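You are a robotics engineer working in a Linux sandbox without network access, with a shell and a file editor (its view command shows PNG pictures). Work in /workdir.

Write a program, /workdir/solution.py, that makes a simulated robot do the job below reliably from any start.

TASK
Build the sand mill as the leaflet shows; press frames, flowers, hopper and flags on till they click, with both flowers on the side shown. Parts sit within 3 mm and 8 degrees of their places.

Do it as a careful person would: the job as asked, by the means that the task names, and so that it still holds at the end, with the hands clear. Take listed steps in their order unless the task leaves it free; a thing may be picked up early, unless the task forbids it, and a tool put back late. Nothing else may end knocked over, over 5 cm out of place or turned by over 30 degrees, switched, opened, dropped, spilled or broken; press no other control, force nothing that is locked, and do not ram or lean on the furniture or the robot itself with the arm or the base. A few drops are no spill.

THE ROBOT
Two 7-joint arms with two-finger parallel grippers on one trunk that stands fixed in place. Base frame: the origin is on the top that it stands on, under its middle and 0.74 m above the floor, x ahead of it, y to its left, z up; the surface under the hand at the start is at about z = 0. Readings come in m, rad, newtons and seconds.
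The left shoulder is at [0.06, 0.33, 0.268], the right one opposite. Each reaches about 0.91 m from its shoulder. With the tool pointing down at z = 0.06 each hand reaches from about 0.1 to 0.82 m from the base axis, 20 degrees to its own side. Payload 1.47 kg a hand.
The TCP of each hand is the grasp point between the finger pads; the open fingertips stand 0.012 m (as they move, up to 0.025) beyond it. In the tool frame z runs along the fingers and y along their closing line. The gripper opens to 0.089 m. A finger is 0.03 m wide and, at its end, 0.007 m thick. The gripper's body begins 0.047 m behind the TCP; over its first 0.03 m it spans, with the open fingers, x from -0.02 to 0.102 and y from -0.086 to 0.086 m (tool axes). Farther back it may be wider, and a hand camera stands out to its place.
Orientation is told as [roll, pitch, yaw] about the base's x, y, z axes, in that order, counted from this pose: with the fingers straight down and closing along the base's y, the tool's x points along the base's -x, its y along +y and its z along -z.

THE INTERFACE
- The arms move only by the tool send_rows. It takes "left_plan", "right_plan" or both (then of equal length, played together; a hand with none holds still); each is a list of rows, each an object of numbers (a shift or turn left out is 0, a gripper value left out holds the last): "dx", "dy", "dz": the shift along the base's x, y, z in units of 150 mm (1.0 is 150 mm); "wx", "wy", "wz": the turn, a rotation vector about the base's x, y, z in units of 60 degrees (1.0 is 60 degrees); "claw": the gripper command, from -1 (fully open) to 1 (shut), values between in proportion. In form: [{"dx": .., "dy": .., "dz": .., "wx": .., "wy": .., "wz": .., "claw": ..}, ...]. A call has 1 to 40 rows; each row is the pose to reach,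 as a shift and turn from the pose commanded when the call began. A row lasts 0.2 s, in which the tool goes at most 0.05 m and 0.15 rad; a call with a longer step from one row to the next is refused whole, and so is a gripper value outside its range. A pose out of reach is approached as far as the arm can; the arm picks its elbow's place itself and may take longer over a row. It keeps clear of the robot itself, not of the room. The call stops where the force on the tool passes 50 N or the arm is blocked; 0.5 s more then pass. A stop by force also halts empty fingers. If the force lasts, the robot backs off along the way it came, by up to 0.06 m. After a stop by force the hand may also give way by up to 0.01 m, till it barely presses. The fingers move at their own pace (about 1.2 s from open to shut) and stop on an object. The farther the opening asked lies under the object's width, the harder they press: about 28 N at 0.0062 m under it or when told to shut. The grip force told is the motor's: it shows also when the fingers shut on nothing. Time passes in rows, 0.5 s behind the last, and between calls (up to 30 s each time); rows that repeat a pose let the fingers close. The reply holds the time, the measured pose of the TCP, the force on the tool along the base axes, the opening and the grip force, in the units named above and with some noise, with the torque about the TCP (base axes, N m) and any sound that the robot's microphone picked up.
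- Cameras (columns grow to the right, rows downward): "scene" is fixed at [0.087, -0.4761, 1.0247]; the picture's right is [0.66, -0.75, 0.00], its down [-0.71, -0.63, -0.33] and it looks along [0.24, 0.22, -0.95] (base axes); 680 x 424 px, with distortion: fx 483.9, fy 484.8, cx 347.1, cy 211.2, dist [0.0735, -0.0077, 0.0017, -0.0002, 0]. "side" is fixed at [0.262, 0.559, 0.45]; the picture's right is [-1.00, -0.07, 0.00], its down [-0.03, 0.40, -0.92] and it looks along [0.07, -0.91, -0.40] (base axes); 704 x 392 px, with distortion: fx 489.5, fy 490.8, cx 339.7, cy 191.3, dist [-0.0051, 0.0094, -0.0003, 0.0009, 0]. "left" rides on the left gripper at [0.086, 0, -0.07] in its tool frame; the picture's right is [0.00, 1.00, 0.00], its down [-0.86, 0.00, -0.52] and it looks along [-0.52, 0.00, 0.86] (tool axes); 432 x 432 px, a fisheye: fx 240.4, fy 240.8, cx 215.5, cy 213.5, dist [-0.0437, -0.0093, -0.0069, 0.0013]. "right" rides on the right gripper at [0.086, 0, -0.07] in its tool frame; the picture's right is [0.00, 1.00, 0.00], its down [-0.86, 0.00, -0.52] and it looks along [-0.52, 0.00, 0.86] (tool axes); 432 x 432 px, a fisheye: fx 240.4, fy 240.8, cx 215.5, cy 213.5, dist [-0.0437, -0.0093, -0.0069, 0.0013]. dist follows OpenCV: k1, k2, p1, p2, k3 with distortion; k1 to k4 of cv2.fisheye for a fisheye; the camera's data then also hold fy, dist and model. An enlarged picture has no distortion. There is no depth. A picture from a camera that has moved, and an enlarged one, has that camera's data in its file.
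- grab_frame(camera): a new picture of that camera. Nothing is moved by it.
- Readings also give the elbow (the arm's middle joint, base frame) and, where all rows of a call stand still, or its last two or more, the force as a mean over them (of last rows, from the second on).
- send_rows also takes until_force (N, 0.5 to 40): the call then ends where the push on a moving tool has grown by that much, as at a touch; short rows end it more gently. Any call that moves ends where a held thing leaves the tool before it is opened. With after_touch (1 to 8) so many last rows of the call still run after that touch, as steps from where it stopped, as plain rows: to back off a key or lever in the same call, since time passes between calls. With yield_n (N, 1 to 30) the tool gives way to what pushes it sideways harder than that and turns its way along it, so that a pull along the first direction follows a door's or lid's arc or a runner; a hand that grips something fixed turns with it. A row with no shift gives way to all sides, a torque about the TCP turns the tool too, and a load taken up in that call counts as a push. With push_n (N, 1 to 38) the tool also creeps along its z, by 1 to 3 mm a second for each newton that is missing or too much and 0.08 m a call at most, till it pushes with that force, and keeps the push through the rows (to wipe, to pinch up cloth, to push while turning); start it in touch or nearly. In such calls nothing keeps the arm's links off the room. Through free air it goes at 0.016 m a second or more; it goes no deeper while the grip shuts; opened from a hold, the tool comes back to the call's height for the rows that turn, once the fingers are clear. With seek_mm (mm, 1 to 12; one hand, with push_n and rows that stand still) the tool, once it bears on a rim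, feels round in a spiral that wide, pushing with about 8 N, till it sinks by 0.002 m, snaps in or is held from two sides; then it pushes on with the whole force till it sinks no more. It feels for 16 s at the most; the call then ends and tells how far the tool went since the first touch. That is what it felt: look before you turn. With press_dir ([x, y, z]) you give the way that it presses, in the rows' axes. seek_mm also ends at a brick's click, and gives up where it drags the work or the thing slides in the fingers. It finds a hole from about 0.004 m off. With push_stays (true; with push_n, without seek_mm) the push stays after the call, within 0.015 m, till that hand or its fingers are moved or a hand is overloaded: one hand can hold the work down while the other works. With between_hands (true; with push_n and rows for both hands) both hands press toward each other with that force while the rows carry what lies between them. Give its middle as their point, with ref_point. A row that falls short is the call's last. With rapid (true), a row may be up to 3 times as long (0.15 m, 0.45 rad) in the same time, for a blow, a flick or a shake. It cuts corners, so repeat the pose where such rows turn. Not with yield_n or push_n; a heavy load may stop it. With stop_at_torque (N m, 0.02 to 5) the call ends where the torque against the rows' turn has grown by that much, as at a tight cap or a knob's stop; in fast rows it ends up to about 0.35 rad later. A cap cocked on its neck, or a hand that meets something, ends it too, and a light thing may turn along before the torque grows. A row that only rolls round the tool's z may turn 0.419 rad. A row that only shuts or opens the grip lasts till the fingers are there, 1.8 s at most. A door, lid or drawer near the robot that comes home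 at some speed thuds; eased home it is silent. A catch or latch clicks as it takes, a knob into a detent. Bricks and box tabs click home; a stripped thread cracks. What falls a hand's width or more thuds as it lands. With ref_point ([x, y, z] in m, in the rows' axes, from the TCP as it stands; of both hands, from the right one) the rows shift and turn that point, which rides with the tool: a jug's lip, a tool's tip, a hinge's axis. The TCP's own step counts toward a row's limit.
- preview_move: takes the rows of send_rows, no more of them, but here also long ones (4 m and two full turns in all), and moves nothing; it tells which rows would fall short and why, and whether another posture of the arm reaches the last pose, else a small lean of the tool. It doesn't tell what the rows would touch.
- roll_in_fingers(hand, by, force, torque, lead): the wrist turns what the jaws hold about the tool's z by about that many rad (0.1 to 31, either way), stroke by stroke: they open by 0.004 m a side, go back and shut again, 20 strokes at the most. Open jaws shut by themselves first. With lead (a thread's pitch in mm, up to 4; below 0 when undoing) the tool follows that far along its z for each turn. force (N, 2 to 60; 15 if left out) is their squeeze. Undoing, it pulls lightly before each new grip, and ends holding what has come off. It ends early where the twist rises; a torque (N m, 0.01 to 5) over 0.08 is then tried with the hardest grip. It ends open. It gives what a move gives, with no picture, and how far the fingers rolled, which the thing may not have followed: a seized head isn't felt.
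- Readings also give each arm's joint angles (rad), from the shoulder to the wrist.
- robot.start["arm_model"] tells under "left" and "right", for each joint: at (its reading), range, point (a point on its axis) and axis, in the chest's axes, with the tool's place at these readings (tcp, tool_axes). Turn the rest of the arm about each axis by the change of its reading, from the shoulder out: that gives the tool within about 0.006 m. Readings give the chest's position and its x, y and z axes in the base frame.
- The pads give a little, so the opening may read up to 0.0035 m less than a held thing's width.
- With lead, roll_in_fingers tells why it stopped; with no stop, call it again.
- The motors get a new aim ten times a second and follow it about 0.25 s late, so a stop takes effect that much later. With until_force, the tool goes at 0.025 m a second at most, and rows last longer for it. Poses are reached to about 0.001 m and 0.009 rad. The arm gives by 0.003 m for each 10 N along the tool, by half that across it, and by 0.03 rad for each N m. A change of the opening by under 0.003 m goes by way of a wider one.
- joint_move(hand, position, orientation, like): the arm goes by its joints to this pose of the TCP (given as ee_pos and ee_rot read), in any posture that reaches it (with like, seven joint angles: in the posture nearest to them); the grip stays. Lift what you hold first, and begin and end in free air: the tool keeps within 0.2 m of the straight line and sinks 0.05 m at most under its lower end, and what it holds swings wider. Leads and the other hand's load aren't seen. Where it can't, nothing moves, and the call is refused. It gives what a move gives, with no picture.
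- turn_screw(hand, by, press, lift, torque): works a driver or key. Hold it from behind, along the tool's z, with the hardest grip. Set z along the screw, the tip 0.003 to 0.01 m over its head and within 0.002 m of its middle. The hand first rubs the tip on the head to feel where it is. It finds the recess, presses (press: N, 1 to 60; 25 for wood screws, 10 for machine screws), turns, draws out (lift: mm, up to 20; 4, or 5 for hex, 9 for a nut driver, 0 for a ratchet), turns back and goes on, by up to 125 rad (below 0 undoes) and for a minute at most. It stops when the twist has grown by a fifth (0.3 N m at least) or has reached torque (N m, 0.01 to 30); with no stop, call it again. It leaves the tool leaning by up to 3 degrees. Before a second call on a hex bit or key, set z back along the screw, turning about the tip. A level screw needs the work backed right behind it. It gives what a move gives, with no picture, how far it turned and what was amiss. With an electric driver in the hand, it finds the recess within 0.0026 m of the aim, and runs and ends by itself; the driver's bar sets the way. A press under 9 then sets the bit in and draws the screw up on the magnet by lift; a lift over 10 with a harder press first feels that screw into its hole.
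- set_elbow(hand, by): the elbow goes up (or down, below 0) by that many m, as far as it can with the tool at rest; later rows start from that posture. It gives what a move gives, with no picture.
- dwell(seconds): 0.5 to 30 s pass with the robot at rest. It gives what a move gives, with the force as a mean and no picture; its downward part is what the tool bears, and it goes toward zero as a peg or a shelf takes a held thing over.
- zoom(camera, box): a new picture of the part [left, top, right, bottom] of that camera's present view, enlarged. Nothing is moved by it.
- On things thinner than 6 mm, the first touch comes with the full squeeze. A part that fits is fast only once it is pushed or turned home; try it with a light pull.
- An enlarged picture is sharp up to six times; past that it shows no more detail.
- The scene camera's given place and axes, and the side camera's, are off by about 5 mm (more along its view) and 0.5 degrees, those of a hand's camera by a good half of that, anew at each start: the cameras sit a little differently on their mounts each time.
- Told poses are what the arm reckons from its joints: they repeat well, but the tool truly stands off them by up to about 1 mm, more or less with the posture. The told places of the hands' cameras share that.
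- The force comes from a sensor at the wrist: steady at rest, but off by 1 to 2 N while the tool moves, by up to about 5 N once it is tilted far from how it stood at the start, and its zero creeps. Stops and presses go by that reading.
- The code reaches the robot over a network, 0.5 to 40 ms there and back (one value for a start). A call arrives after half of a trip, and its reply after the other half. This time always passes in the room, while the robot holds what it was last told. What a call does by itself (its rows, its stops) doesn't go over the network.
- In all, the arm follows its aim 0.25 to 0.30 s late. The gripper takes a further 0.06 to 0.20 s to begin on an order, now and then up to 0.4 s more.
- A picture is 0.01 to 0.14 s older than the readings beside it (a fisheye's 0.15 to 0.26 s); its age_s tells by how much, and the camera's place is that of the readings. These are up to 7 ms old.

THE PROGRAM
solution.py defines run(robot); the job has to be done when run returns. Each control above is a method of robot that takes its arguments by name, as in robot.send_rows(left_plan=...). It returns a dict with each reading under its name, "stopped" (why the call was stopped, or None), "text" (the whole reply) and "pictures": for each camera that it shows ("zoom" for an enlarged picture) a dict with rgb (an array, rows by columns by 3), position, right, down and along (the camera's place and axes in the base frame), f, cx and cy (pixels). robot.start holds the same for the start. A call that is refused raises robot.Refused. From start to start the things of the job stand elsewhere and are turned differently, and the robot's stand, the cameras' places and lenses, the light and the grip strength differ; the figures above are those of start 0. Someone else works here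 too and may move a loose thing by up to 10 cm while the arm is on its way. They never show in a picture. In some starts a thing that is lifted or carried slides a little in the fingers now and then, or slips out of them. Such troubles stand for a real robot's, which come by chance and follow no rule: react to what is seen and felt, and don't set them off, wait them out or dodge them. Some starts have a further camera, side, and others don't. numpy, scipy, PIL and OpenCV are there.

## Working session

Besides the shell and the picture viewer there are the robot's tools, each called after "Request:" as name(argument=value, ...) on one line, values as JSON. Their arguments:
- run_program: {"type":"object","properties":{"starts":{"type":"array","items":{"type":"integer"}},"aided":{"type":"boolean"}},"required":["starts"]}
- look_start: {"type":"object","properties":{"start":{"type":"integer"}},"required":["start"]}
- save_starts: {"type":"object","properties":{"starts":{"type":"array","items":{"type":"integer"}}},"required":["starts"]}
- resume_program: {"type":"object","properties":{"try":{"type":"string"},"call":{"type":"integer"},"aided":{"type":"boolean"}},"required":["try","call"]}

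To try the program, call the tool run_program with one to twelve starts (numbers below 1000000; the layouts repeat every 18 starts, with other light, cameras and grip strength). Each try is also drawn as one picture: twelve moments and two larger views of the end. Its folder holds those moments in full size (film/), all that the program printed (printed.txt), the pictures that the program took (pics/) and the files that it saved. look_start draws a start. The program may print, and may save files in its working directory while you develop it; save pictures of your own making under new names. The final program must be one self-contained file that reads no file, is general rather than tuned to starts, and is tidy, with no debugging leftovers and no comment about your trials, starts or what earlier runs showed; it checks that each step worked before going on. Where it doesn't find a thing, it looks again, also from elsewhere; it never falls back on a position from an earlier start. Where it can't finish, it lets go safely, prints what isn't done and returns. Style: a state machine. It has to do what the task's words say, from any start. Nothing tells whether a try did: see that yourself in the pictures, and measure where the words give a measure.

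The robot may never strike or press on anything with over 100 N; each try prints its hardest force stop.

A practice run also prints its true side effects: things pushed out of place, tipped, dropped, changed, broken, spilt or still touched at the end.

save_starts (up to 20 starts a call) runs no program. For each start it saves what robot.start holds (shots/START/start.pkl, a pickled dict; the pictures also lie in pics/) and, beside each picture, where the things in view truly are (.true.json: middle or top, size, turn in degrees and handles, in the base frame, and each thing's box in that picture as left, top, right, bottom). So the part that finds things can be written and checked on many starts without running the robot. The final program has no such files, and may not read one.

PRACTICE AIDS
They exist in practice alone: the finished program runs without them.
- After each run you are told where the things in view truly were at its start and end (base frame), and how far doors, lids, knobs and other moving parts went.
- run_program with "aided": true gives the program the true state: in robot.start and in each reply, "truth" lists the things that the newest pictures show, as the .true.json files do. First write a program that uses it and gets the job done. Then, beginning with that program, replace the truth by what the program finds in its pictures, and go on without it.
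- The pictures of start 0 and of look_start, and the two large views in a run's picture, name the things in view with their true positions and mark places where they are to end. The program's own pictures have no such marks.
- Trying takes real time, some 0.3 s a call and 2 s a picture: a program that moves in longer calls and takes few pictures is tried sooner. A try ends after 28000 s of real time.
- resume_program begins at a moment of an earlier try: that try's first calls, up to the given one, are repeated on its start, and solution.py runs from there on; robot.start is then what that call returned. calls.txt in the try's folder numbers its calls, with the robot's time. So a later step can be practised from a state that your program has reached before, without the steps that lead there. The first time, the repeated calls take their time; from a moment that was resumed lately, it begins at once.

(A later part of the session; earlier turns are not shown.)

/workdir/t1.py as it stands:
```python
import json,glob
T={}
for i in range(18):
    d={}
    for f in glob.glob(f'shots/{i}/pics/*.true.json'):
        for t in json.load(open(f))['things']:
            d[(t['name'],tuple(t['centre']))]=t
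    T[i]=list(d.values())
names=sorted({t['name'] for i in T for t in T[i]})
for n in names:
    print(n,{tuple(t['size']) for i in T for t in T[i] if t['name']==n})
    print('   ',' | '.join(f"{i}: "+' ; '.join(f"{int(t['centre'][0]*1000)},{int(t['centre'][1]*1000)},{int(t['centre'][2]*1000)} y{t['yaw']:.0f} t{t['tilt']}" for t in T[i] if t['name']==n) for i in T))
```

```bash
cd /workdir && cat src/a_geom.py src/b_mesh.py src/c_parts.py
```

```text
import itertools
import math
from dataclasses import dataclass, field

import cv2
import numpy as np
from scipy import ndimage
from scipy.spatial import Delaunay, cKDTree
from scipy.spatial.transform import Rotation

# ---------------------------------------------------------------------------
# Poses: 4 x 4 matrices, metres and radians
# ---------------------------------------------------------------------------

MM = 0.001
DEG = math.pi / 180
EX, EY, EZ = np.eye(3)
TOOL_DOWN = np.diag([-1.0, 1.0, -1.0, 1.0])


def norm(v):
    return float(np.linalg.norm(v))


def unit(v):
    v = np.asarray(v, float)
    return v / (np.linalg.norm(v, axis=-1, keepdims=True) + 1e-15)


def pose(place=(0, 0, 0), axes=None):
    T = np.eye(4)
    T[:3, 3] = place
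    if axes is not None:
        T[:3, :3] = axes
    return T


def shift(x=0.0, y=0.0, z=0.0):
    return pose((x, y, z))


def turn(vector, about=(0, 0, 0)):
    """The turn by a rotation vector about a point."""
    R = cv2.Rodrigues(np.asarray(vector, float))[0]
    return pose(about - R @ about, R)


def inv(T):
    return pose(-T[:3, :3].T @ T[:3, 3], T[:3, :3].T)


def apply(T, points):
    return np.asarray(points) @ T[:3, :3].T + T[:3, 3]


def rotvec(T):
    return Rotation.from_matrix(T[..., :3, :3]).as_rotvec()


def gap(A, B):
    """Shift and rotation vector that lead from pose A to pose B."""
    return B[:3, 3] - A[:3, 3], rotvec(B[:3, :3] @ A[:3, :3].T)


def moved(T, by=(0, 0, 0), vector=(0, 0, 0)):
    """T shifted, and turned about its own origin, in the outer axes."""
    return pose(T[:3, 3] + by, turn(vector)[:3, :3] @ T[:3, :3])


def line(A, B, step, angle):
    """Even steps from pose A (left out) to pose B."""
    by, vector = gap(A, B)
    n = max(1, math.ceil(max(norm(by) / step, norm(vector) / angle)))
    return [moved(A, by * i / n, vector * i / n) for i in range(1, n + 1)]


def swing(a, b):
    """The shortest rotation vector that takes direction a to direction b."""
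    axis = np.cross(a, b)
    if norm(axis) < 1e-9:
        axis = 1e-9 * unit(np.cross(a, EX if abs(a[0]) < 0.9 else EY))
    return unit(axis) * math.atan2(norm(axis), np.dot(a, b))


def heading(v):
    return math.atan2(v[1], v[0])


def wrap(angle):
    return (angle + math.pi) % (2 * math.pi) - math.pi


# ---------------------------------------------------------------------------
# Meshes: triangles that hide things, and edges that pictures are matched to
# ---------------------------------------------------------------------------

@dataclass
class Mesh:
    triangles: np.ndarray   # n x 3 corners
    edges: np.ndarray       # n x (two ends, the normals of the two faces)

    def __add__(self, other):
        return Mesh(np.concatenate([self.triangles, other.triangles]),
                    np.concatenate([self.edges, other.edges]))

    def at(self, T):
        ends, normals = apply(T, self.edges[:, :2]), self.edges[:, 2:] @ T[:3, :3].T
        return Mesh(apply(T, self.triangles), np.concatenate([ends, normals], 1))

    def copies(self, xs, ys=(0,)):
        return sum((self.at(shift(x, y)) for x in xs for y in ys), NOTHING)


NOTHING = Mesh(np.zeros((0, 3, 3)), np.zeros((0, 4, 3)))


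def circle(r, n=24):
    a = np.arange(n) * 2 * math.pi / n
    return r * np.c_[np.cos(a), np.sin(a)]


def oblong(x, y, r=0.0):
    """Outline with half sides x and y and corners of radius r."""
    arcs = np.linspace(0, math.pi / 2, 6) if r else [0]
    return np.array([[sx * (x - r) + r * math.cos(a + k * math.pi / 2),
                      sy * (y - r) + r * math.sin(a + k * math.pi / 2)]
                     for k, (sx, sy) in enumerate([(1, 1), (-1, 1), (-1, -1), (1, -1)]) for a in arcs])


def mirrored(half):
    return np.array(list(half) + [(-x, y) for x, y in reversed(half)], float)


def loft(levels):
    """The solid through outlines (counter-clockwise), each given with its height."""
    rings = np.array([np.c_[outline, np.full(len(outline), z)] for outline, z in levels])
    ahead = np.roll(rings, -1, 1)
    faces = unit(np.cross(ahead[1:] - rings[:-1], rings[1:] - ahead[:-1]))
    flat = np.broadcast_to(EZ, rings[:1].shape)
    around = np.stack([rings, ahead, np.concatenate([-flat, faces]), np.concatenate([faces, flat])], 2)
    along = np.stack([rings[:-1], rings[1:], np.roll(faces, 1, 1), faces], 2)
    triangles = [np.stack([rings[:-1], ahead[:-1], ahead[1:]], 2).reshape(-1, 3, 3),
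                 np.stack([rings[:-1], ahead[1:], rings[1:]], 2).reshape(-1, 3, 3)]
    for ring, order in ((rings[0], -1), (rings[-1], 1)):
        outline = ring[:, :2].astype(np.float32)
        triangles += [t[None, ::order] for t in ring[Delaunay(outline).simplices]
                      if cv2.pointPolygonTest(outline, tuple(t.mean(0)[:2]), False) > 0]
    return Mesh(np.concatenate(triangles), np.concatenate([around.reshape(-1, 4, 3), along.reshape(-1, 4, 3)]))


def prism(outline, low, high):
    return loft([(outline, low), (outline, high)])


def lathe(*profile, n=20):
    return loft([(circle(r, n), z) for r, z in profile])


def slab(outline, half):
    """A plate that stands in the xz plane."""
    return prism(np.asarray(outline, float), -half, half).at(turn(EX * 90 * DEG))


def hole(outline, z, facing=1):
    """The rim of a hole in a level face."""
    ring = np.c_[outline, np.full(len(outline), z)]
    normal = np.broadcast_to(facing * EZ, ring.shape)
    return Mesh(NOTHING.triangles, np.stack([ring, np.roll(ring, -1, 0), normal, 0 * normal], 1))


def hidden(points, eye, triangles, slack=0.6 * MM):
    """Which of the points lie behind a triangle as seen from the eye."""
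    a, b, c = np.moveaxis(triangles - eye, 1, 0)
    sides = np.stack([np.cross(b, a), np.cross(c, b), np.cross(a, c)])
    volume = (sides[0] * c).sum(1)
    sides, volume = sides[:, volume > 1e-13].astype(np.float32), volume[volume > 1e-13].astype(np.float32)
    rays = points - eye
    rays = (rays - slack * unit(rays)).astype(np.float32)
    out = np.zeros(len(points), bool)
    for i in range(0, len(points), 256):
        u, v, w = (rays[i:i + 256] @ side.T for side in sides)
        out[i:i + 256] = ((np.minimum(np.minimum(u, v), w) >= 0) & (u + v + w > volume)).any(1)
    return out


# ---------------------------------------------------------------------------
# The kit's parts, drawn in millimetres. Each part's origin is where it seats.
# ---------------------------------------------------------------------------

def in_metres(mesh):
    return Mesh(mesh.triangles * MM, mesh.edges * np.array([MM, MM, 1, 1])[:, None])


def base_mesh():
    wall = [(1.1, 0), (0, 10.5), (0.45, 11.55), (1.5, 12), (2.55, 11.55), (3, 10.5), (3.3, 5.5), (3.9, 4.4), (5, 4)]
    tray = loft([(oblong(80 - d, 57.5 - d, 12 - d), z) for d, z in wall])
    slot = prism(oblong(9, 30), 4, 16) + hole(oblong(4.45, 20.45), 16)
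    socket = prism(circle(9), 4, 28) + hole(circle(4.3), 28)
    return tray + slot.copies((-30, 30)) + socket.copies((-62, 62), (40,))


def frame_mesh(tenon, notch, top):
    outline = mirrored([(tenon, -11), (tenon, 0), (27.7, 0), (23.7, notch), (27.7, top),
                        (11.9, top), (3.7, notch + 11.5), (3.7, notch)])
    peg = lathe((2.95, top), (2.95, top + 5), (1.8, top + 7), n=12)
    return slab(outline, 3.8) + peg.copies((-21, 21))


def wheel_mesh(r):
    discs = prism(circle(r, 32), -19, -17) + prism(circle(r, 32), 17, 19)
    paddles = Mesh(prism(circle(r - 2, 8), -17, 17).triangles, NOTHING.edges)
    short_end = lathe((2, -36), (3, -34.5), (3, -25), (6.5, -25), (6.5, -19), n=16)
    long_end = lathe((6.5, 19), (6.5, 25), (3, 25), (3, 45.5), (2, 47), n=16)
    return discs + paddles + short_end + long_end


def plate_mesh(collar, bore, opening, opening_x):
    mesh = prism(oblong(50, 29), 0, 12) + prism(circle(collar), 12, 16)
    for z, collar_z, facing in ((12, 16, 1), (0, 0, -1)):
        mesh += hole(circle(bore), collar_z, facing) + hole(opening, z, facing).copies((-opening_x, opening_x))
        mesh += hole(circle(3.65, 12), z, facing).copies((-30, 30), (-21, 21))
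    return mesh


def flower_mesh():
    petal = np.linspace(-90 * DEG, 90 * DEG, 9)[:-1]
    outline = np.array([[12.75 * math.cos(b) + 7.3 * math.cos(a + b), 12.75 * math.sin(b) + 7.3 * math.sin(a + b)]
                        for b in np.arange(6) * 60 * DEG for a in petal])
    return prism(circle(7.4), 0, 9) + prism(outline, 9, 14) + prism(circle(9), 14, 15) + hole(circle(6), 15)


def hopper_mesh():
    return lathe((6.8, 0), (7.8, 1.5), (7.8, 9), (13.4, 9), (29.1, 31.2), (29.1, 47), (26.6, 47),
                 (26.6, 35.2), (20.5, 35.2), (4.5, 9), n=32)


def sieve_mesh():
    return prism(circle(25, 32), 0, 3.5) + lathe((6.5, 3.5), (6.5, 26), (5.1, 28), n=16)


def flag_mesh():
    pole = lathe((2, -9), (3, -7.5), (3, 0), (5.6, 0), (5.6, 3), (3.4, 3), (3.4, 72), n=16)
    return pole + slab([(2, 48.5), (25, 58.5), (2, 68.5)], 0.7).at(turn(EZ * 90 * DEG))


def spade_mesh():
    blade = slab(mirrored([(7.8, 58.8), (14.5, 64), (14.5, 87.5), (6, 98)]), 1.9)
    return lathe((2.8, 0), (3.8, 1.5), (3.8, 58.8), n=16) + blade


def rake_mesh():
    head = prism(oblong(15.9, 1.9), 59.7, 70.2) + prism(oblong(1.8, 1.9), 70.2, 88).copies(np.linspace(-14, 14, 4))
    return lathe((2.8, 0), (3.8, 1.5), (3.8, 59.7), n=16) + head


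def spread(points, size):
    """Indices of the points thinned to one for each cube of that size."""
    return np.unique(np.round(points / size).astype(int), axis=0, return_index=True)[1]


class Kind:
    """One kind of part: its colour, its shape and the turns about z that leave it alike (0: any)."""

    def __init__(self, name, colour, mesh, folds, count=1):
        self.name, self.colour, self.folds, self.count = name, colour, folds, count
        self.mesh = in_metres(mesh)
        edges = self.mesh.edges
        pieces = np.maximum(1, np.round(np.linalg.norm(edges[:, 1] - edges[:, 0], axis=1) / (1.8 * MM))).astype(int)
        share = np.concatenate([(np.arange(n) + 0.5) / n for n in pieces])[:, None]
        edges = np.repeat(edges, pieces, 0)
        self.edge_points = edges[:, 0] * (1 - share) + edges[:, 1] * share
        self.edge_ways = np.concatenate([unit(edges[:, 1:2] - edges[:, :1]), edges[:, 2:]], 1)
        skin = []
        for corners in self.mesh.triangles:
            n = math.ceil(np.linalg.norm(corners - np.roll(corners, 1, 0), axis=1).max() / (2 * MM))
            i, j = np.triu_indices(n + 1)
            skin.append(np.c_[i, j - i, n - j] / n @ corners)
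        skin = np.concatenate([self.mesh.triangles.reshape(-1, 3)] + skin)
        self.skin = skin[spread(skin, 3 * MM)]
        self.middle = (skin.min(0) + skin.max(0)) / 2
        self.radius = float(np.linalg.norm(skin - self.middle, axis=1).max())


BASE = Kind("base", "green", base_mesh(), 1)
TALL_FRAME = Kind("blue frame", "blue", frame_mesh(19.8, 36, 79), 2, count=2)
SHORT_FRAME = Kind("teal frame", "teal", frame_mesh(10.8, 27, 61), 2, count=2)
BIG_WHEEL = Kind("yellow wheel", "yellow", wheel_mesh(32), 0)
SMALL_WHEEL = Kind("orange wheel", "orange", wheel_mesh(24), 0)
FLOOR = Kind("floor", "white", plate_mesh(16, 13, oblong(4.5, 11.5), 30), 2)
ROOF = Kind("roof", "purple", plate_mesh(12, 8.6, circle(3.5, 12), 42), 2)
FLOWER = Kind("flower", "pink", flower_mesh(), 6, count=2)
HOPPER = Kind("hopper", "red", hopper_mesh(), 0)
SIEVE = Kind("sieve", "white", sieve_mesh(), 0)
FLAG = Kind("flag", "yellow", flag_mesh(), 1, count=2)
SPADE = Kind("spade", "red", spade_mesh(), 2)
RAKE = Kind("rake", "blue", rake_mesh(), 2)
```

```bash
cd /workdir && cat src/d_view.py
```

```text
# ---------------------------------------------------------------------------
# Pictures, and fitting the parts' edges to them
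# ---------------------------------------------------------------------------

HUES = {  # from, to (degrees) and least saturation
    "wood": (18, 42, 0.26), "green": (100, 150, 0.25), "teal": (152, 200, 0.27), "blue": (204, 246, 0.27),
    "purple": (252, 296, 0.22), "pink": (312, 347, 0.3), "red": (347, 374, 0.42),
    "orange": (14, 31, 0.66), "yellow": (39, 64, 0.6)}
COLOURS = ["other", "dark", "white"] + list(HUES)
WOOD_SHARES = np.array([0.43, 0.338, 0.232])
CAMERA_MOUNT = pose((0.0864, 0, -0.07), np.array([EY, -EX, EZ]).T) @ turn(EX * -31.16 * DEG)


class View:
    """A picture with its camera. The camera's true pose is the told one times its mount's error."""

    def __init__(self, picture, camera):
        self.camera = camera
        axes = np.c_[picture["right"], picture["down"], picture["along"]]
        self.told = pose(picture["position"], Rotation.from_matrix(axes).as_matrix())
        self.focal = np.array([picture["f"], picture.get("fy", picture["f"])])
        self.centre = np.array([picture["cx"], picture["cy"]])
        self.model, self.dist = picture.get("model"), picture.get("dist")
        self.rgb = np.asarray(picture["rgb"])
        self.size = np.array(self.rgb.shape[1::-1])
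        self._labels = None

    @property
    def pose(self):
        return self.told @ self.camera.error

    @property
    def eye(self):
        return self.pose[:3, 3]

    @property
    def labels(self):
        """For each pixel, its index in COLOURS."""
        if self._labels is None:
            rgb = cv2.GaussianBlur(self.rgb.astype(np.float32), (0, 0), 0.7) * np.float32(self.camera.gains / 255)
            h, s, v = cv2.split(cv2.cvtColor(rgb, cv2.COLOR_RGB2HSV))
            labels = np.zeros(h.shape, np.uint8)
            labels[(s < 0.2) & (v > 0.55)] = COLOURS.index("white")
            for name, (low, high, least) in HUES.items():
                labels[((h - low) % 360 < high - low) & (s > least)] = COLOURS.index(name)
            labels[(h > 43) & (h < 64) & (s > 0.4)] = COLOURS.index("yellow")
            labels[(v < 0.07) | ((v < 0.3) & (s * v < 0.07))] = COLOURS.index("dark")
            self._labels = labels
        return self._labels

    def mask(self, colour):
        return self.labels == COLOURS.index(colour)

    def project(self, points):
        x, y, z = np.moveaxis(apply(inv(self.pose), points), -1, 0)
        if self.model == "fisheye":
            r = np.hypot(x, y) + 1e-12
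            angle = np.minimum(np.arctan2(r, z), 1.4)
            scale = angle * np.polyval([*self.dist[::-1], 1], angle ** 2) / r
            scale = np.where(angle < 1.02, scale, 100 / r)
            x, y = x * scale, y * scale
        else:
            x, y = x / np.maximum(z, 1e-3), y / np.maximum(z, 1e-3)
            if self.dist is not None:
                k1, k2, p1, p2, k3 = self.dist
                r2 = np.minimum(x * x + y * y, 1.5)
                scale = np.polyval([k3, k2, k1, 1], r2) + 2 * (p1 * y + p2 * x)
                x, y = x * scale + p2 * r2, y * scale + p1 * r2
        return np.stack([x, y], -1) * self.focal + self.centre

    def inside(self, pixels, border=0):
        return ((pixels >= border) & (pixels <= self.size - 1 - border)).all(-1)

    def read(self, image, points, outside=0):
        """The image's values where the points show."""
        pixels = self.project(points)
        u, v = np.moveaxis(np.clip(np.round(pixels), 0, self.size - 1).astype(int), -1, 0)
        return np.where(self.inside(pixels), image[v, u], outside)

    def silhouette(self, triangles):
        a, b, c = np.moveaxis(triangles - self.eye, 1, 0)
        corners = self.project(triangles[(np.cross(b, a) * c).sum(1) > 0])
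        image = np.zeros(self.rgb.shape[:2], np.uint8)
        for t in np.round(corners[(np.abs(corners) < 4000).all((1, 2))] * 16).astype(np.int32):
            cv2.fillConvexPoly(image, t, 1, shift=4)
        return image


class Matches:
    """The visible edge points of some parts in a view, and the picture's edges across each."""

    def __init__(self, view, pieces, cover, reach, lowest):
        eye = view.eye
        rows = []
        for kind, T in pieces:
            points, ways = apply(T, kind.edge_points), kind.edge_ways @ T[:3, :3].T
            a, b = np.einsum("nkj,nj->kn", ways[:, 1:], unit(eye - points))
            outline = a * b < 0
            crease = ((ways[:, 1] * ways[:, 2]).sum(1) < 0.6) & (np.maximum(a, b) > 0.1)
            keep = (outline | crease) & (points[:, 2] > lowest) & view.inside(view.project(points), 4)
            colour = np.full(len(points), COLOURS.index(kind.colour))
            rows.append(np.c_[points, ways[:, 0], ways[:, 1] + ways[:, 2], outline, colour][keep])
        rows = np.concatenate(rows)
        triangles = np.concatenate([apply(T, kind.mesh.triangles) for kind, T in pieces] + [cover])
        rows = rows[~hidden(rows[:, :3], eye, triangles)]
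        self.points = rows[:, :3]
        if len(rows):
            self._search(view, rows[:, 3:6], rows[:, 6:9], rows[:, 9:10] > 0, rows[:, 10:], reach)

    def _search(self, view, tangents, outwards, outline, colour, reach):
        pixels = view.project(self.points)
        slopes = np.stack([view.project(self.points + 1e-5 * a) - pixels for a in np.eye(3)], 2) / 1e-5
        along = unit(np.einsum("nij,nj->ni", slopes, tangents))
        across = along[:, ::-1] * [-1, 1]
        across[np.einsum("ni,nij,nj->n", across, slopes, outwards) < 0] *= -1
        self.slopes = np.einsum("ni,nij->nj", across, slopes)
        self.scale = np.linalg.norm(self.slopes, axis=1)
        span = int(np.clip(2.5 * reach * np.median(self.scale), 4, 40))
        steps = np.arange(-span - 2, span + 3)
        image = cv2.GaussianBlur(np.sqrt(view.rgb.astype(np.float32) * 255), (0, 0), 0.8)
        grid = (pixels[:, None] + across[:, None] * steps[:, None]).astype(np.float32)
        profile = sum(cv2.remap(image, grid + np.float32(side * along[:, None]), None, cv2.INTER_CUBIC,
                                borderMode=cv2.BORDER_REPLICATE) for side in (-1.5, 0, 1.5)) / 3
        change = np.linalg.norm(profile[:, 2:] - profile[:, :-2], axis=2)
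        before, here, after = change[:, :-2], change[:, 1:-1], change[:, 2:]
        peak = (here > before) & (here >= after) & (here > 5)
        own = cv2.remap(view.labels, grid, None, cv2.INTER_NEAREST) == colour
        inner, outer = own[:, :-4] | own[:, 1:-3], own[:, 4:]
        fitting = np.where(outline, inner * (1 - 0.55 * outer), 0.7 * (inner | outer))
        self.offsets = steps[2:-2] + peak * 0.5 * (before - after) / np.minimum(before - 2 * here + after, -1e-6)
        self.weights = peak * here / (here + 15) * np.maximum(fitting, 0.12)

    def pull(self, guess, reach):
        """Where the nearest edges lie (pixels across), how sure each is, and its weight in a fit."""
        width = np.maximum(0.75, reach * self.scale)
        near = self.weights * np.exp(-0.5 * ((self.offsets - guess[:, None]) / width[:, None]) ** 2)
        total = near.sum(1) + 1e-9
        sure = total / (total + 0.08)
        return (near * self.offsets).sum(1) / total, sure, sure / width ** 2 / 6

    def jacobian(self, frame):
        """Pixels across for each shift and turn of the points in that frame."""
        R = frame[:3, :3]
        return np.c_[self.slopes @ R, np.cross(self.points - frame[:3, 3], self.slopes) @ R]


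@dataclass
class Fit:
    pose: np.ndarray
    score: float    # the share of the visible edge that the pictures confirm
    points: int


def fit(pieces, T, views, sigma, frame=None, reach=2.5 * MM, cover=NOTHING.triangles, lowest=-1.0):
    """Refine the pose T of a group of (kind, pose in the group) against the views.

    sigma tells how far it may be off (mm and degrees) along and about the axes of the frame.
    """
    frame = pose(apply(T @ pieces[0][1], pieces[0][0].middle)) if frame is None else frame
    stiffness = np.diag((np.maximum(sigma, 1e-3) * np.repeat([MM, DEG], 3)) ** -2.0)
    state, result = np.zeros(6), Fit(T, 0.0, 0)
    for width in np.geomspace(reach, 0.25 * MM, 2 + int(math.log2(reach / (0.25 * MM)))):
        placed = [(kind, result.pose @ P) for kind, P in pieces]
        found = [Matches(v, placed, np.concatenate([cover, v.cover]), width, lowest) for v in views]
        found = [(m, m.jacobian(frame)) for m in found if len(m.points)]
        if not found:
            return Fit(T, 0.0, 0)
        step = np.zeros(6)
        for _ in range(8):
            normal, target = stiffness.copy(), -stiffness @ state
            for m, J in found:
                offsets, _, weights = m.pull(J @ step, width)
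                normal += J.T @ (J * weights[:, None])
                target += J.T @ (weights * offsets)
            step = np.linalg.solve(normal, target)
        state += step
        sure = np.concatenate([m.pull(J @ step, width)[1] for m, J in found])
        result = Fit(frame @ pose(state[:3]) @ turn(state[3:]) @ inv(frame) @ T, float(sure.mean()), len(sure))
    return result
```

```bash
cd /workdir && cat x/core0.py x/vis0.py x/mk.sh o.sh lg.py mont.py
```

```text
import math, time, pickle
import numpy as np, cv2
from scipy.spatial.transform import Rotation as Rot
import builtins
_f=open('out.txt','w') if __name__!='core0' else None
def print(*a): builtins.print(*a,file=_f,flush=True)
R0=np.diag([-1.,1.,-1.])
def rz(a): return Rot.from_rotvec([0,0,a]).as_matrix()
def ry(a): return Rot.from_rotvec([0,a,0]).as_matrix()
def rx(a): return Rot.from_rotvec([a,0,0]).as_matrix()
def rv(R): return Rot.from_matrix(R).as_rotvec()
def rm(v): return Rot.from_rotvec(v).as_matrix()
def pose(p,R=np.eye(3)):
    T=np.eye(4);T[:3,:3]=R;T[:3,3]=p;return T
def inv(T): return pose(-T[:3,:3].T@T[:3,3],T[:3,:3].T)
def down(p,yaw,pitch=0): return pose(p,rz(math.radians(yaw))@R0@ry(math.radians(pitch)))
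def project(pic,P):
    P=np.atleast_2d(P); R=np.array([pic['right'],pic['down'],pic['along']])
    c=(P-pic['position'])@R.T
    m=pic.get('model')
    if m=='fisheye':
        r=np.hypot(c[:,0],c[:,1])+1e-12; th=np.arctan2(r,c[:,2]);k=pic['dist']
        d=th*(1+k[0]*th**2+k[1]*th**4+k[2]*th**6+k[3]*th**8); x=c[:,0]/r*d;y=c[:,1]/r*d
    else:
        x=c[:,0]/c[:,2];y=c[:,1]/c[:,2]
        if m=='radial':
            k=pic['dist'];r2=x*x+y*y;g=1+k[0]*r2+k[1]*r2*r2+k[4]*r2**3
            x,y=x*g+2*k[2]*x*y+k[3]*(r2+2*x*x),y*g+k[2]*(r2+2*y*y)+2*k[3]*x*y
    return np.c_[pic['f']*x+pic['cx'],pic.get('fy',pic['f'])*y+pic['cy']]
class Bot:
    def __init__(s,robot):
        s.r=robot;s.last=dict(robot.start);s.log=[]
        s.model=robot.start.get('arm_model')
        s.cam={h:dict(f=240.4,fy=240.8,cx=215.5,cy=213.5,model='fisheye',dist=[-0.0437,-0.0093,-0.0069,0.0013]) for h in('left','right')}
    def call(s,name,show=False,tag='',**k):
        t=time.time()
        try: r=getattr(s.r,name)(**k)
        except s.r.Refused as e:
            print(name,'REFUSED',e);return None
        s.last.update({a:b for a,b in r.items() if a!='pictures'})
        print(f"[{len(s.log)+1}] {name} {tag} {time.time()-t:.1f}s clock {s.last['clock']} pics {list(r.get('pictures',{}))} stopped {r['stopped']}")
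        if show: print(r['text'])
        s.log.append(dict(name=name,tag=tag,args=k,last=dict(s.last),pics={c:dict(p) for c,p in r['pictures'].items()} if name in('zoom','grab_frame') else None))
        return r
    def T(s,h): return pose(s.last[h+'_ee_pos'],Rot.from_euler('xyz',s.last[h+'_ee_rot']).as_matrix()@R0)
    def st(s,h,tag=''):
        L=s.last;print('   ',tag,L[h+'_ee_pos'],L[h+'_ee_rot'],'F',L[h+'_wrist_force'],'M',L[h+'_moment'],'w',L[h+'_width'],L[h+'_finger_force'],'q',L[h+'_joint angles'])
    def fk(s,h,q):
        m=s.model[h];T=pose(s.last['chest position']);P=[];A=[]
        for i in range(7):
            a=np.array(m['axis'][i]);a/=np.linalg.norm(a);p=np.array(m['point'][i])
            P.append(T[:3,:3]@p+T[:3,3]);A.append(T[:3,:3]@a)
            R=rm(a*(q[i]-m['at'][i]));T=T@pose(p-R@p,R)
        return T@pose(m['tcp'],np.array(m['tool_axes']).T),np.array(P),np.array(A)
    def ik(s,h,G,q=None):
        if q is None:
            sg=-1 if h=='left' else 1
            az=math.atan2(G[1,3]+sg*0.33,G[0,3]-0.06)
            best=None
            for j7 in(-2,0,2):
                q,e=s.ik(h,G,np.array([sg*az,0,0,2.,0,1.2,j7]))
                q[6]=(q[6]+np.pi)%(2*np.pi)-np.pi
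                c=e*100+abs(q[2])+abs(q[4])
                if best is None or c<best[0]: best=(c,q,e)
            return best[1:]
        q=np.array(q,float)
        for it in range(60):
            T,P,A=s.fk(h,q);e=np.r_[G[:3,3]-T[:3,3],0.3*rv(G[:3,:3]@T[:3,:3].T)]
            J=np.r_[np.cross(A,T[:3,3]-P).T,0.3*A.T]
            Ji=J.T@np.linalg.inv(J@J.T+1e-4*np.eye(6))
            d=Ji@e+(np.eye(7)-Ji@J)@(np.array([0,0,-.5,0,-.3,0,0])*q)*(it<45)
            q+=d*min(1,0.4/(abs(d).max()+1e-9))
        return q,np.linalg.norm(e)
    def jump(s,h,G):
        q,e=s.ik(h,G)
        return s.call('joint_move',hand=h,position=G[:3,3].tolist(),orientation=Rot.from_matrix(G[:3,:3]@R0.T).as_euler('xyz').tolist(),like=q.tolist())
    def move(s,h,*Gs,w=None,step=0.03,ang=0.14,hold=1,**k):
        T0=s.T(h);rows=[];A=T0
        for G in Gs:
            d=G[:3,3]-A[:3,3];r=rv(G[:3,:3]@A[:3,:3].T)
            n=max(1,math.ceil(max(np.linalg.norm(d)/step,np.linalg.norm(r)/ang)))
            rows+=[pose(A[:3,3]+d*i/n,rm(r*i/n)@A[:3,:3]) for i in range(1,n+1)];A=G
        rows+=[A]*hold
        while rows:
            out=[]
            for X in rows[:20 if len(rows)>22 else 40]:
                d=(X[:3,3]-T0[:3,3])/.15;r=rv(X[:3,:3]@T0[:3,:3].T)/(np.pi/3)
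                row=dict(zip(['dx','dy','dz','wx','wy','wz'],map(float,np.r_[d,r])))
                if w is not None: row['claw']=float(np.clip(1-2*w/0.0888,-1,1))
                out.append(row)
            T0=rows[len(out)-1];rows=rows[len(out):]
            r=s.call('send_rows',**{h+'_plan':out},**k);s.st(h)
            if r is None or r['stopped']: break
        return r
    def grip(s,h,w,**k): return s.move(h,w=w,hold=2,**k)
    def zoom(s,h,P,rad,tag=''):
        T=s.T(h);R=T[:3,:3]
        c=dict(s.cam[h],position=T[:3,3]+R@[.0864,0,-.07],right=R@[0,1,0],down=R@[-.8557,0,-.5175],along=R@[-.5175,0,.8557])
        uv=project(c,P)[0];e=max(20,240*rad/np.linalg.norm(P-c['position']))
        return s.call('zoom',tag=tag,camera=h,box=[int(max(0,uv[0]-e)),int(max(0,uv[1]-e)),int(min(432,uv[0]+e)),int(min(432,uv[1]+e))])
    def save(s): pickle.dump(s.log,open('log.pkl','wb'))
class Cam: pass
def tipz(w): return -.030+math.sqrt(.055**2-(w/2-.0089)**2)
def fingers(w):
    t=tipz(w)/MM;y=w/2/MM
    m=slab(mirrored([(16,t-38),(16,t+1)]),4.5).copies((0,),(-y-4.2,y+4.2))+slab(mirrored([(9,t-80),(9,t-6)]),9).copies((0,),(-y-11,y+11))
    return in_metres(m).triangles
class VB(Bot):
    def __init__(s,robot):
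        super().__init__(robot);s.c={}
        for h in('left','right'): s.c[h]=Cam();s.c[h].error=np.eye(4);s.c[h].gains=np.ones(3)
        s.c['right'].error=pose(np.array([-1.2,0.2,-2.8])*MM)@turn(np.array([-.15,.02,.07])*DEG);s.n=0
        if s.model is None: s.model=ARM
    def look(s,h,P,rad,tag=''):
        v=View(s.zoom(h,np.array(P),rad,tag)['pictures']['zoom'],s.c[h]);v.tool=v.told@inv(CAMERA_MOUNT);v.cover=apply(v.tool,fingers(s.last[h+'_width']));return v
    def fit(s,pieces,T,v,sigma,**k):
        f=fit(pieces,T,[v],sigma,**k);d=gap(T,f.pose)
        print('fit',pieces[0][0].name,'score %.2f n %d'%(f.score,f.points),'at',np.round(f.pose[:3,3]/MM,2),np.round(Rotation.from_matrix(f.pose[:3,:3]).as_euler('xyz',degrees=True),2),'moved',np.round(d[0]/MM,2),np.round(d[1]/DEG,2))
        m=Matches(v,[(a,f.pose@b) for a,b in pieces],np.concatenate([v.cover,k.get('cover',NOTHING.triangles)]),.001,k.get('lowest',-1));im=v.rgb.copy()
        for u in v.project(m.points): cv2.circle(im,tuple(np.round(u*16).astype(int).tolist()),6,(255,0,0),-1,cv2.LINE_AA,4)
        s.n+=1;cv2.imwrite(f'fit{s.n:03d}.jpg',im[...,::-1]);return f.pose
ARM={'left': {'at': [0.53756, 0.17209, 0.1857, 1.57132, -0.03194, 1.40115, -2.41606], 'range': [[-3.05433, 3.05433], [-2.02458, 2.05949], [-3.05433, 3.05433], [-0.05236, 3.15905], [-3.05433, 3.05433], [-1.65806, 3.10669], [-3.05433, 3.05433]], 'point': [[0.06, 0.33, 0.0], [0.06, 0.33, 0.0], [0.1031, 0.3043, 0.2887], [0.1418, 0.27, 0.2799], [0.4057, 0.039, 0.2984], [0.4057, 0.039, 0.2984], [0.4625, -0.0114, 0.2014]], 'axis': [[0.0, 0.0, -1.0], [0.512, 0.859, 0.0], [-0.1471, 0.0877, -0.9852], [0.6594, 0.7511, -0.0316], [-0.7372, 0.6543, 0.1687], [0.6638, 0.7479, -0.0001], [0.0, 0.0001, 1.0]], 'slides': [False, False, False, False, False, False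, False], 'tcp': [0.4625, -0.0114, 0.0516], 'tool_axes': [[-1.0, 0.0003, 0.0], [0.0003, 1.0, -0.0001], [0.0, -0.0001, -1.0]]}, 'right': {'at': [-1.47463, -0.64036, -0.06004, 2.50106, -0.03752, 1.28002, 1.62926], 'range': [[-3.05433, 3.05433], [-2.02458, 2.05949], [-3.05433, 3.05433], [-0.05236, 3.15905], [-3.05433, 3.05433], [-1.65806, 3.10669], [-3.05433, 3.05433]], 'point': [[0.06, -0.33, 0.0], [0.06, -0.33, 0.0], [0.0432, -0.1558, 0.235], [0.0441, -0.1979, 0.2663], [0.0618, -0.5478, 0.2423], [0.0618, -0.5478, 0.2423], [0.0662, -0.6237, 0.1453]], 'axis': [[0.0, 0.0, 1.0], [0.9954, 0.096, 0.0], [-0.0573, 0.5947, 0.8019], [0.9982, 0.0479, 0.0358], [0.0562, -0.9564, -0.2866], [0.9983, 0.0587, 0.0], [0.0, 0.0, -1.0]], 'slides': [False, False, False, False, False, False, False], 'tcp': [0.0662, -0.6237, -0.0045], 'tool_axes': [[-1.0, -0.0003, 0.0], [-0.0003, 1.0, 0.0], [0.0, 0.0, -1.0]]}}
cat x/core0.py src/a_geom.py src/b_mesh.py src/c_parts.py src/d_view.py x/vis0.py x/$1.py > solution.py; python3 -c "import ast;ast.parse(open('solution.py').read())"
d=$(ls -d runs/* | tail -1); grep -v -E "stopped None$|^left|^chest|^right_|^clock|^\[\]" $d/out.txt | sed 's/ q \[.*//' | cut -c1-220
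import pickle,glob,sys
from PIL import Image
from mont import mont
def load(n): return pickle.load(open(glob.glob(f'runs/{int(n):03d}_*/log.pkl')[0],'rb'))
def pics(L,*tags): return [dict(list(e['pics'].values())[0],last=e['last'],cam=e['args']['camera'],tag=e['tag']) for e in L if e['pics'] and (not tags or e['tag'] in tags)]
if __name__=='__main__':
    P=pics(load(sys.argv[1]),*sys.argv[4:]);mont([Image.fromarray(p['rgb']) for p in P],'a.png',int(sys.argv[2]),size=float(sys.argv[3]))
import sys
from PIL import Image
def mont(files,out,cols,crop=None,size=None,rot=0):
    ims=[Image.open(f).convert('RGB') if isinstance(f,str) else f for f in files]
    if rot: ims=[i.rotate(rot,Image.BICUBIC) for i in ims]
    if crop: ims=[i.crop(((i.width-i.height)//2,0,(i.width+i.height)//2,i.height)) for i in ims]
    if size: ims=[i.resize((int(i.width*size),int(i.height*size)),Image.LANCZOS) for i in ims]
    w=max(i.width for i in ims);h=max(i.height for i in ims)
    im=Image.new('RGB',(w*cols,h*((len(ims)+cols-1)//cols)))
    for k,i in enumerate(ims): im.paste(i,((k%cols)*w,(k//cols)*h))
    im.save(out)
if __name__=='__main__':
    mont(sys.argv[3:],sys.argv[1],int(sys.argv[2]))
```

View /workdir/start0/pics/000_scene.png

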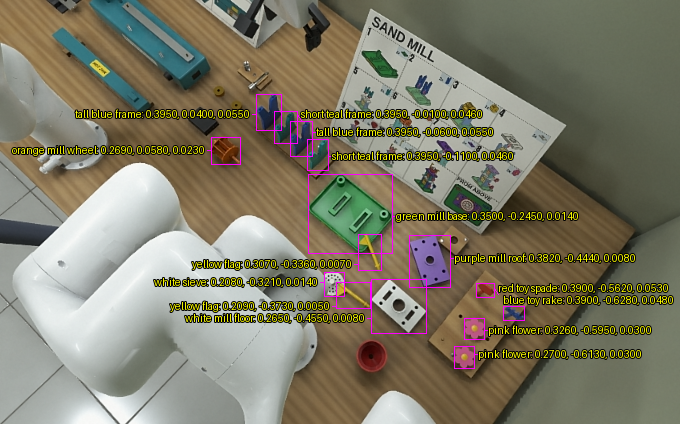

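```bash
cd /workdir && cat x/e3.py && python3 t1.py | head -120; ls runs runs/006*; cat runs/006*/calls.txt | tail -30
```

```text
I=np.eye(4)
def run(robot):
    b=VB(robot);h='right'
    b.move('left',down([0.30,0.5,0.3],60))
    b.jump(h,down([0.35,-0.245,0.13],-180))
    B=pose([.35,-.245,0])@turn(EZ*-89*DEG)
    B=b.fit([(BASE,I)],B,b.look(h,B[:3,3],.1),(2,2,1,.3,.3,2))
    for k,(y,sx) in enumerate([(.04,-.03),(-.06,.03)]):
        F=pose([.395,y,.017])
        b.move(h,down([.35,-.245,.2],-180),down([.395,y,.2],-180),down([.395,y,.14],-180),w=.035)
        F=b.fit([(TALL_FRAME,I)],F,b.look(h,[.395,y,.06],.06),(2,2,.5,.5,.5,1),lowest=.018)
        G=down(F[:3,3]+[0,0,.065],-180);b.move(h,G);b.grip(h,0,show=True);H=inv(b.T(h))@F
        b.move(h,moved(G,[0,0,.02]),step=.005);b.move(h,moved(G,[0,0,.13]))
        goal=B@shift(sx,0,.016)@turn(EZ*90*DEG)
        b.move(h,moved(goal,[0,0,.13])@inv(H),moved(goal,[0,0,.02])@inv(H))
        for it in range(2):
            v=b.look(h,goal[:3,3]+[0,0,.03],.1);T=v.tool
            P=b.fit([(TALL_FRAME,I)],T@H,v,(2,.7,2,.3,2,.3),frame=T);H=inv(T)@P;print('H',np.round(H[:3,3]/MM,2))
            B=b.fit([(BASE,I)],B,v,(2,2,1,.3,.3,2),cover=apply(P,TALL_FRAME.mesh.triangles))
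            goal=B@shift(sx,0,.016)@turn(EZ*90*DEG)
            b.move(h,moved(goal,[0,0,.014])@inv(H))
        for z in [10,8,6,5,4,3,2,1,0,-1,-2,-3,-4,-5] if k==0 else []:
            T=b.T(h)
            r=b.call('send_rows',right_plan=[dict(dz=-(4 if z==10 else 2 if z>5 else 1)/150)]*3)
            b.st(h,'z %.1f'%(((b.T(h)@H)[2,3]-.016)/MM));print([l for l in r['text'].split('\n') if not l.startswith(('left','right_','chest','clock'))])
        if k==1:
            r=b.move(h,moved(goal,[0,0,-.008])@inv(H),step=.002,until_force=20,show=True);b.st(h,'z %.1f'%(((b.T(h)@H)[2,3]-.016)/MM))
        v=b.look(h,goal[:3,3]+[0,0,.03],.1);P=b.fit([(TALL_FRAME,I)],v.tool@H,v,(2,.7,2,.3,2,.3),frame=v.tool,lowest=.017)
        b.grip(h,.035,show=True);b.move(h,moved(b.T(h),[0,0,.06]))
        v=b.look(h,goal[:3,3]+[0,0,.03],.1);P=b.fit([(TALL_FRAME,I)],goal,v,(2,2,2,2,2,2),lowest=.017)
    b.save()
blue toy rake {(0.032, 0.008, 0.088)}
    0: 390,-628,48 y-90 t0 | 1: 390,-378,48 y-90 t0 | 2: 340,-378,48 y-90 t0 | 3: 340,-378,48 y-90 t0 | 4: 390,-628,48 y-90 t0 | 5: 390,-378,48 y-90 t0 | 6: 390,-478,48 y-90 t0 | 7: 340,-378,48 y-90 t0 | 8: 390,-428,48 y-90 t0 | 9: 390,-428,48 y-90 t0 | 10: 290,-378,48 y-90 t0 | 11: 390,-428,48 y-90 t0 | 12: 390,-428,48 y-90 t0 | 13: 390,-728,48 y-90 t0 | 14: 340,-378,48 y-90 t0 | 15: 390,-428,48 y-90 t0 | 16: 390,-428,48 y-90 t0 | 17: 340,-428,48 y-90 t0
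green mill base {(0.16, 0.115, 0.028)}
    0: 350,-245,14 y-89 t0 | 1: 303,-41,14 y179 t0 | 2: 257,12,14 y3 t0 | 3: 271,-31,14 y-91 t0 | 4: 248,-269,14 y-93 t0 | 5: 244,-53,14 y-96 t0 | 6: 263,-118,14 y-180 t0 | 7: 261,-46,14 y164 t0 | 8: 360,-91,14 y-142 t0 | 9: 349,-57,14 y-96 t0 | 10: 168,18,14 y-3 t0 | 11: 315,-55,14 y-87 t0 | 12: 390,-103,14 y-113 t0 | 13: 320,-357,14 y-94 t0 | 14: 225,-44,14 y-56 t0 | 15: 263,-97,14 y-18 t0 | 16: 306,-65,14 y-70 t0 | 17: 292,-51,14 y-88 t0
orange mill wheel {(0.048, 0.047, 0.083)}
    0: 269,58,23 y180 t90 | 1: 260,306,23 y-160 t90 | 2: 195,294,23 y180 t90 | 3: 268,274,23 y-174 t90 | 4: 139,-59,23 y-152 t90 | 5: 207,263,23 y179 t90 | 6: 214,150,23 y-155 t90 | 7: 247,295,23 y-174 t90 | 8: 251,262,23 y157 t90 | 9: 174,197,23 y-168 t90 | 10: 175,320,23 y175 t90 | 11: 215,213,23 y-160 t90 | 12: 218,219,23 y-164 t90 | 13: 187,-140,23 y-170 t90 | 14: 244,307,23 y171 t90 | 15: 146,174,23 y-165 t90 | 16: 213,244,23 y-150 t90 | 17: 169,230,23 y-175 t90
pink flower {(0.04, 0.037, 0.015)}
    0: 326,-595,30 y-84 t0 ; 270,-613,30 y-90 t0 | 1: 341,-340,30 y-70 t0 ; 273,-369,30 y-101 t0 | 2: 220,-312,30 y-90 t0 ; 290,-362,30 y-78 t0 | 3: 283,-338,30 y-113 t0 ; 220,-378,30 y-90 t0 | 4: 295,-567,30 y-97 t0 ; 270,-628,30 y-90 t0 | 5: 329,-316,30 y-91 t0 ; 270,-378,30 y-90 t0 | 6: 286,-423,30 y-91 t0 ; 269,-478,30 y-88 t0 | 7: 241,-318,30 y-96 t0 ; 234,-378,30 y-88 t0 | 8: 285,-368,30 y-85 t0 ; 270,-428,30 y-90 t0 | 9: 288,-372,30 y-91 t0 ; 270,-428,30 y-90 t0 | 10: 195,-319,30 y-92 t0 ; 170,-378,30 y-90 t0 | 11: 310,-366,30 y-105 t0 ; 270,-428,30 y-90 t0 | 12: 308,-367,30 y-98 t0 ; 270,-428,30 y-90 t0 | 13: 340,-664,30 y-93 t0 ; 270,-728,30 y-90 t0 | 14: 270,-317,30 y-81 t0 ; 220,-378,30 y-90 t0 | 15: 283,-369,30 y-88 t0 ; 270,-428,30 y-90 t0 | 16: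 270,-362,30 y-90 t0 ; 324,-413,30 y-85 t0 | 17: 220,-362,30 y-90 t0 ; 287,-417,30 y-64 t0
purple mill roof {(0.1, 0.058, 0.016)}
    0: 382,-444,8 y57 t0 | 1: 367,-206,8 y-84 t0 | 2: 308,-175,8 y-117 t0 | 3: 316,-231,8 y-2 t0 | 4: 374,-465,8 y-94 t0 | 5: 349,-215,8 y68 t0 | 6: 355,-303,8 y-91 t0 | 7: 282,-207,8 y-88 t0 | 8: 149,-26,8 y5 t0 | 9: 325,-236,8 y12 t0 | 10: 316,-105,8 y117 t0 | 11: 357,-218,8 y-6 t0 | 12: 199,-130,8 y162 t0 | 13: 291,-567,8 y-83 t0 | 14: 487,-303,8 y70 t0 | 15: 518,-417,8 y-98 t0 | 16: 356,-246,8 y-83 t0 | 17: 319,-253,8 y-92 t0
red toy spade {(0.03, 0.008, 0.098)}
    0: 390,-562,53 y-90 t0 | 1: 390,-312,53 y-90 t0 | 2: 340,-312,53 y-90 t0 | 3: 340,-312,53 y-90 t0 | 4: 390,-562,53 y-90 t0 | 5: 390,-312,53 y-90 t0 | 6: 390,-412,53 y-90 t0 | 7: 340,-312,53 y-90 t0 | 8: 390,-362,53 y-90 t0 | 9: 390,-362,53 y-90 t0 | 10: 290,-312,53 y-90 t0 | 11: 390,-362,53 y-90 t0 | 12: 390,-362,53 y-90 t0 | 13: 390,-662,53 y-90 t0 | 14: 340,-312,53 y-90 t0 | 15: 390,-362,53 y-90 t0 | 16: 390,-362,53 y-90 t0 | 17: 340,-362,53 y-90 t0
short teal frame {(0.008, 0.056, 0.079)}
    0: 395,-10,46 y-90 t0 ; 395,-110,46 y-90 t0 | 1: 395,240,46 y-90 t0 ; 395,140,46 y-90 t0 | 2: 345,240,46 y-90 t0 ; 345,140,46 y-90 t0 | 3: 345,240,46 y-90 t0 ; 345,140,46 y-90 t0 | 4: 395,-10,46 y-90 t0 ; 395,-110,46 y-90 t0 | 5: 395,240,46 y-90 t0 ; 395,140,46 y-90 t0 | 6: 395,140,46 y-90 t0 ; 395,40,46 y-90 t0 | 7: 345,240,46 y-90 t0 ; 345,140,46 y-90 t0 | 8: 395,190,46 y-90 t0 ; 395,90,46 y-90 t0 | 9: 395,190,46 y-90 t0 ; 395,90,46 y-90 t0 | 10: 295,240,46 y-90 t0 ; 295,140,46 y-90 t0 | 11: 395,190,46 y-90 t0 ; 395,90,46 y-90 t0 | 12: 395,190,46 y-90 t0 ; 395,90,46 y-90 t0 | 13: 395,-110,46 y-90 t0 ; 395,-210,46 y-90 t0 | 14: 345,240,46 y-90 t0 ; 345,140,46 y-90 t0 | 15: 395,190,46 y-90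 t0 ; 395,90,46 y-90 t0 | 16: 395,190,46 y-90 t0 ; 395,90,46 y-90 t0 | 17: 345,190,46 y-90 t0 ; 345,90,46 y-90 t0
tall blue frame {(0.008, 0.056, 0.097)}
    0: 395,40,55 y-90 t0 ; 395,-60,55 y-90 t0 | 1: 395,290,55 y-90 t0 ; 395,190,55 y-90 t0 | 2: 345,290,55 y-90 t0 ; 345,190,55 y-90 t0 | 3: 345,290,55 y-90 t0 ; 345,190,55 y-90 t0 | 4: 395,40,55 y-90 t0 ; 395,-60,55 y-90 t0 | 5: 395,290,55 y-90 t0 ; 395,190,55 y-90 t0 | 6: 395,190,55 y-90 t0 ; 395,90,55 y-90 t0 | 7: 345,290,55 y-90 t0 ; 345,190,55 y-90 t0 | 8: 395,240,55 y-90 t0 ; 395,140,55 y-90 t0 | 9: 395,240,55 y-90 t0 ; 395,140,55 y-90 t0 | 10: 295,290,55 y-90 t0 ; 295,190,55 y-90 t0 | 11: 395,240,55 y-90 t0 ; 395,140,55 y-90 t0 | 12: 395,240,55 y-90 t0 ; 395,140,55 y-90 t0 | 13: 395,-60,55 y-90 t0 ; 395,-160,55 y-90 t0 | 14: 345,290,55 y-90 t0 ; 345,190,55 y-90 t0 | 15: 395,240,55 y-90 t0 ; 395,140,55 y-90 t0 | 16: 395,240,55 y-90 t0 ; 395,140,55 y-90 t0 | 17: 345,240,55 y-90 t0 ; 345,140,55 y-90 t0
white mill floor {(0.1, 0.058, 0.016)}
    0: 265,-455,8 y-90 t0 | 1: 267,-201,8 y-83 t0 | 2: 108,-70,8 y-113 t0 | 3: 121,-71,8 y-16 t0 | 4: 206,-432,8 y-53 t0 | 5: 422,-47,8 y60 t0 | 6: 188,-308,8 y-146 t0 | 7: 98,-198,8 y172 t0 | 8: 297,-266,8 y-93 t0 | 9: 78,-189,8 y-90 t0 | 10: 95,-129,8 y95 t0 | 11: 184,-161,8 y-100 t0 | 12: 209,-255,8 y-131 t0 | 13: 148,-475,8 y156 t0 | 14: -2,-116,8 y21 t0 | 15: 301,-250,8 y-78 t0 | 16: 179,-265,8 y-18 t0 | 17: 167,-230,8 y-84 t0
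white sieve {(0.05, 0.049, 0.028)}
    0: 208,-321,14 y-178 t0 | 1: 431,52,14 y-86 t0 | 2: 401,-39,14 y-159 t0 | 3: 144,262,14 y-162 t0 | 4: 456,-233,14 y-13 t0 | 5: 408,75,14 y53 t0 | 6: 425,-94,14 y-1 t0 | 7: 475,337,14 y-63 t0 | 8: 503,184,14 y-96 t0 | 9: 212,-10,14 y157 t0 | 10: 306,6,14 y-138 t0 | 11: 436,-135,14 y-66 t0 | 12: 195,1,14 y-4 t0 | 13: 168,-380,14 y22 t0 | 14: 420,30,14 y63 t0 | 15: 454,-129,14 y63 t0 | 16: 458,-42,14 y-76 t0 | 17: 126,-62,14 y-16 t0
yellow flag {(0.011, 0.032, 0.081)}
    0: 209,-373,5 y18 t89 ; 307,-336,7 y-8 t76 | 1: 214,-200,10 y-35 t79 ; 179,-65,4 y-32 t92 | 2: 157,-413,4 y-8 t92 ; 487,-331,4 y18 t92 | 3: 250,-216,5 y-20 t79 ; 314,-150,4 y-98 t92 | 4: 479,-553,4 y-63 t92 ; 185,-578,15 y156 t92 | 5: 162,-279,15 y-40 t92 ; 465,-133,4 y37 t92 | 6: 208,-501,4 y6 t92 ; 508,-533,4 y-76 t92 | 7: 355,-194,12 y-39 t76 ; 407,-433,4 y-137 t92 | 8: 159,-237,4 y-164 t92 ; 232,-383,16 y-37 t69 | 9: 240,-385,13 y176 t92 ; 446,-272,13 y160 t94 | 10: 355,-452,4 y-85 t92 ; 90,-201,13 y-135 t92 | 11: 488,-81,4 y-30 t92 ; 300,-254,4 y38 t92 | 12: 198,-461,4 y92 t92 ; 229,-194,4 y84 t92 | 13: 205,-652,4 y100 t92 ; 153,-719,4 y101 t92 | 14: 515,-321,10 y-105 t102 ; 415,-208,17 y-157 t93 | 15: 284,-241,17 y-30 t90 ; 193,-367,4 y-130 t92 | 16: 276,-218,15 y169 t92 ; 363,-305,15 y113 t92 | 17: 412,-125,4 y-164 t92 ; 259,-198,4 y-53 t92
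yellow mill wheel {(0.064, 0.062, 0.083)}
    0: 153,-165,31 y173 t90 | 1: 189,115,31 y164 t90 | 2: 215,161,31 y160 t90 | 3: 114,97,31 y-177 t90 | 4: 261,-121,31 y170 t90 | 5: 245,138,31 y-176 t90 | 6: 183,15,31 y-143 t90 | 7: 198,133,31 y-153 t90 | 8: 282,66,31 y-175 t90 | 9: 268,91,31 y-174 t90 | 10: 197,138,31 y179 t90 | 11: 291,95,31 y-175 t90 | 12: 274,106,31 y-168 t90 | 13: 159,-251,31 y176 t90 | 14: 155,144,31 y-152 t90 | 15: 217,52,31 y174 t90 | 16: 224,114,31 y-172 t90 | 17: 155,107,31 y160 t90
runs:
002_start0
003_start0
004_start0
005_start0
006_start0

runs/006_start0:
calls.txt
film
film.png
fit001.jpg
fit002.jpg
fit003.jpg
fit004.jpg
fit005.jpg
fit006.jpg
fit007.jpg
fit008.jpg
fit009.jpg
fit010.jpg
fit011.jpg
fit012.jpg
fit013.jpg
fit014.jpg
fit015.jpg
log.pkl
out.txt
pics
printed.txt
solution.py
19 28.5 s send_rows
20 29.7 s send_rows
21 30.8 s send_rows
22 32.0 s send_rows
23 33.1 s send_rows
24 34.3 s send_rows
25 35.4 s send_rows
26 36.5 s send_rows
27 37.7 s send_rows
28 38.9 s send_rows
29 38.9 s zoom
30 41.0 s send_rows
31 42.4 s send_rows
32 42.4 s zoom
33 45.6 s send_rows
34 45.6 s zoom
35 46.8 s send_rows
36 48.4 s send_rows
37 50.1 s send_rows
38 51.7 s send_rows
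39 54.8 s send_rows
40 54.8 s zoom
41 55.9 s send_rows
42 55.9 s zoom
43 57.0 s send_rows
44 60.1 s send_rows
45 60.1 s zoom
46 61.7 s send_rows
47 62.8 s send_rows
48 62.8 s zoom
```

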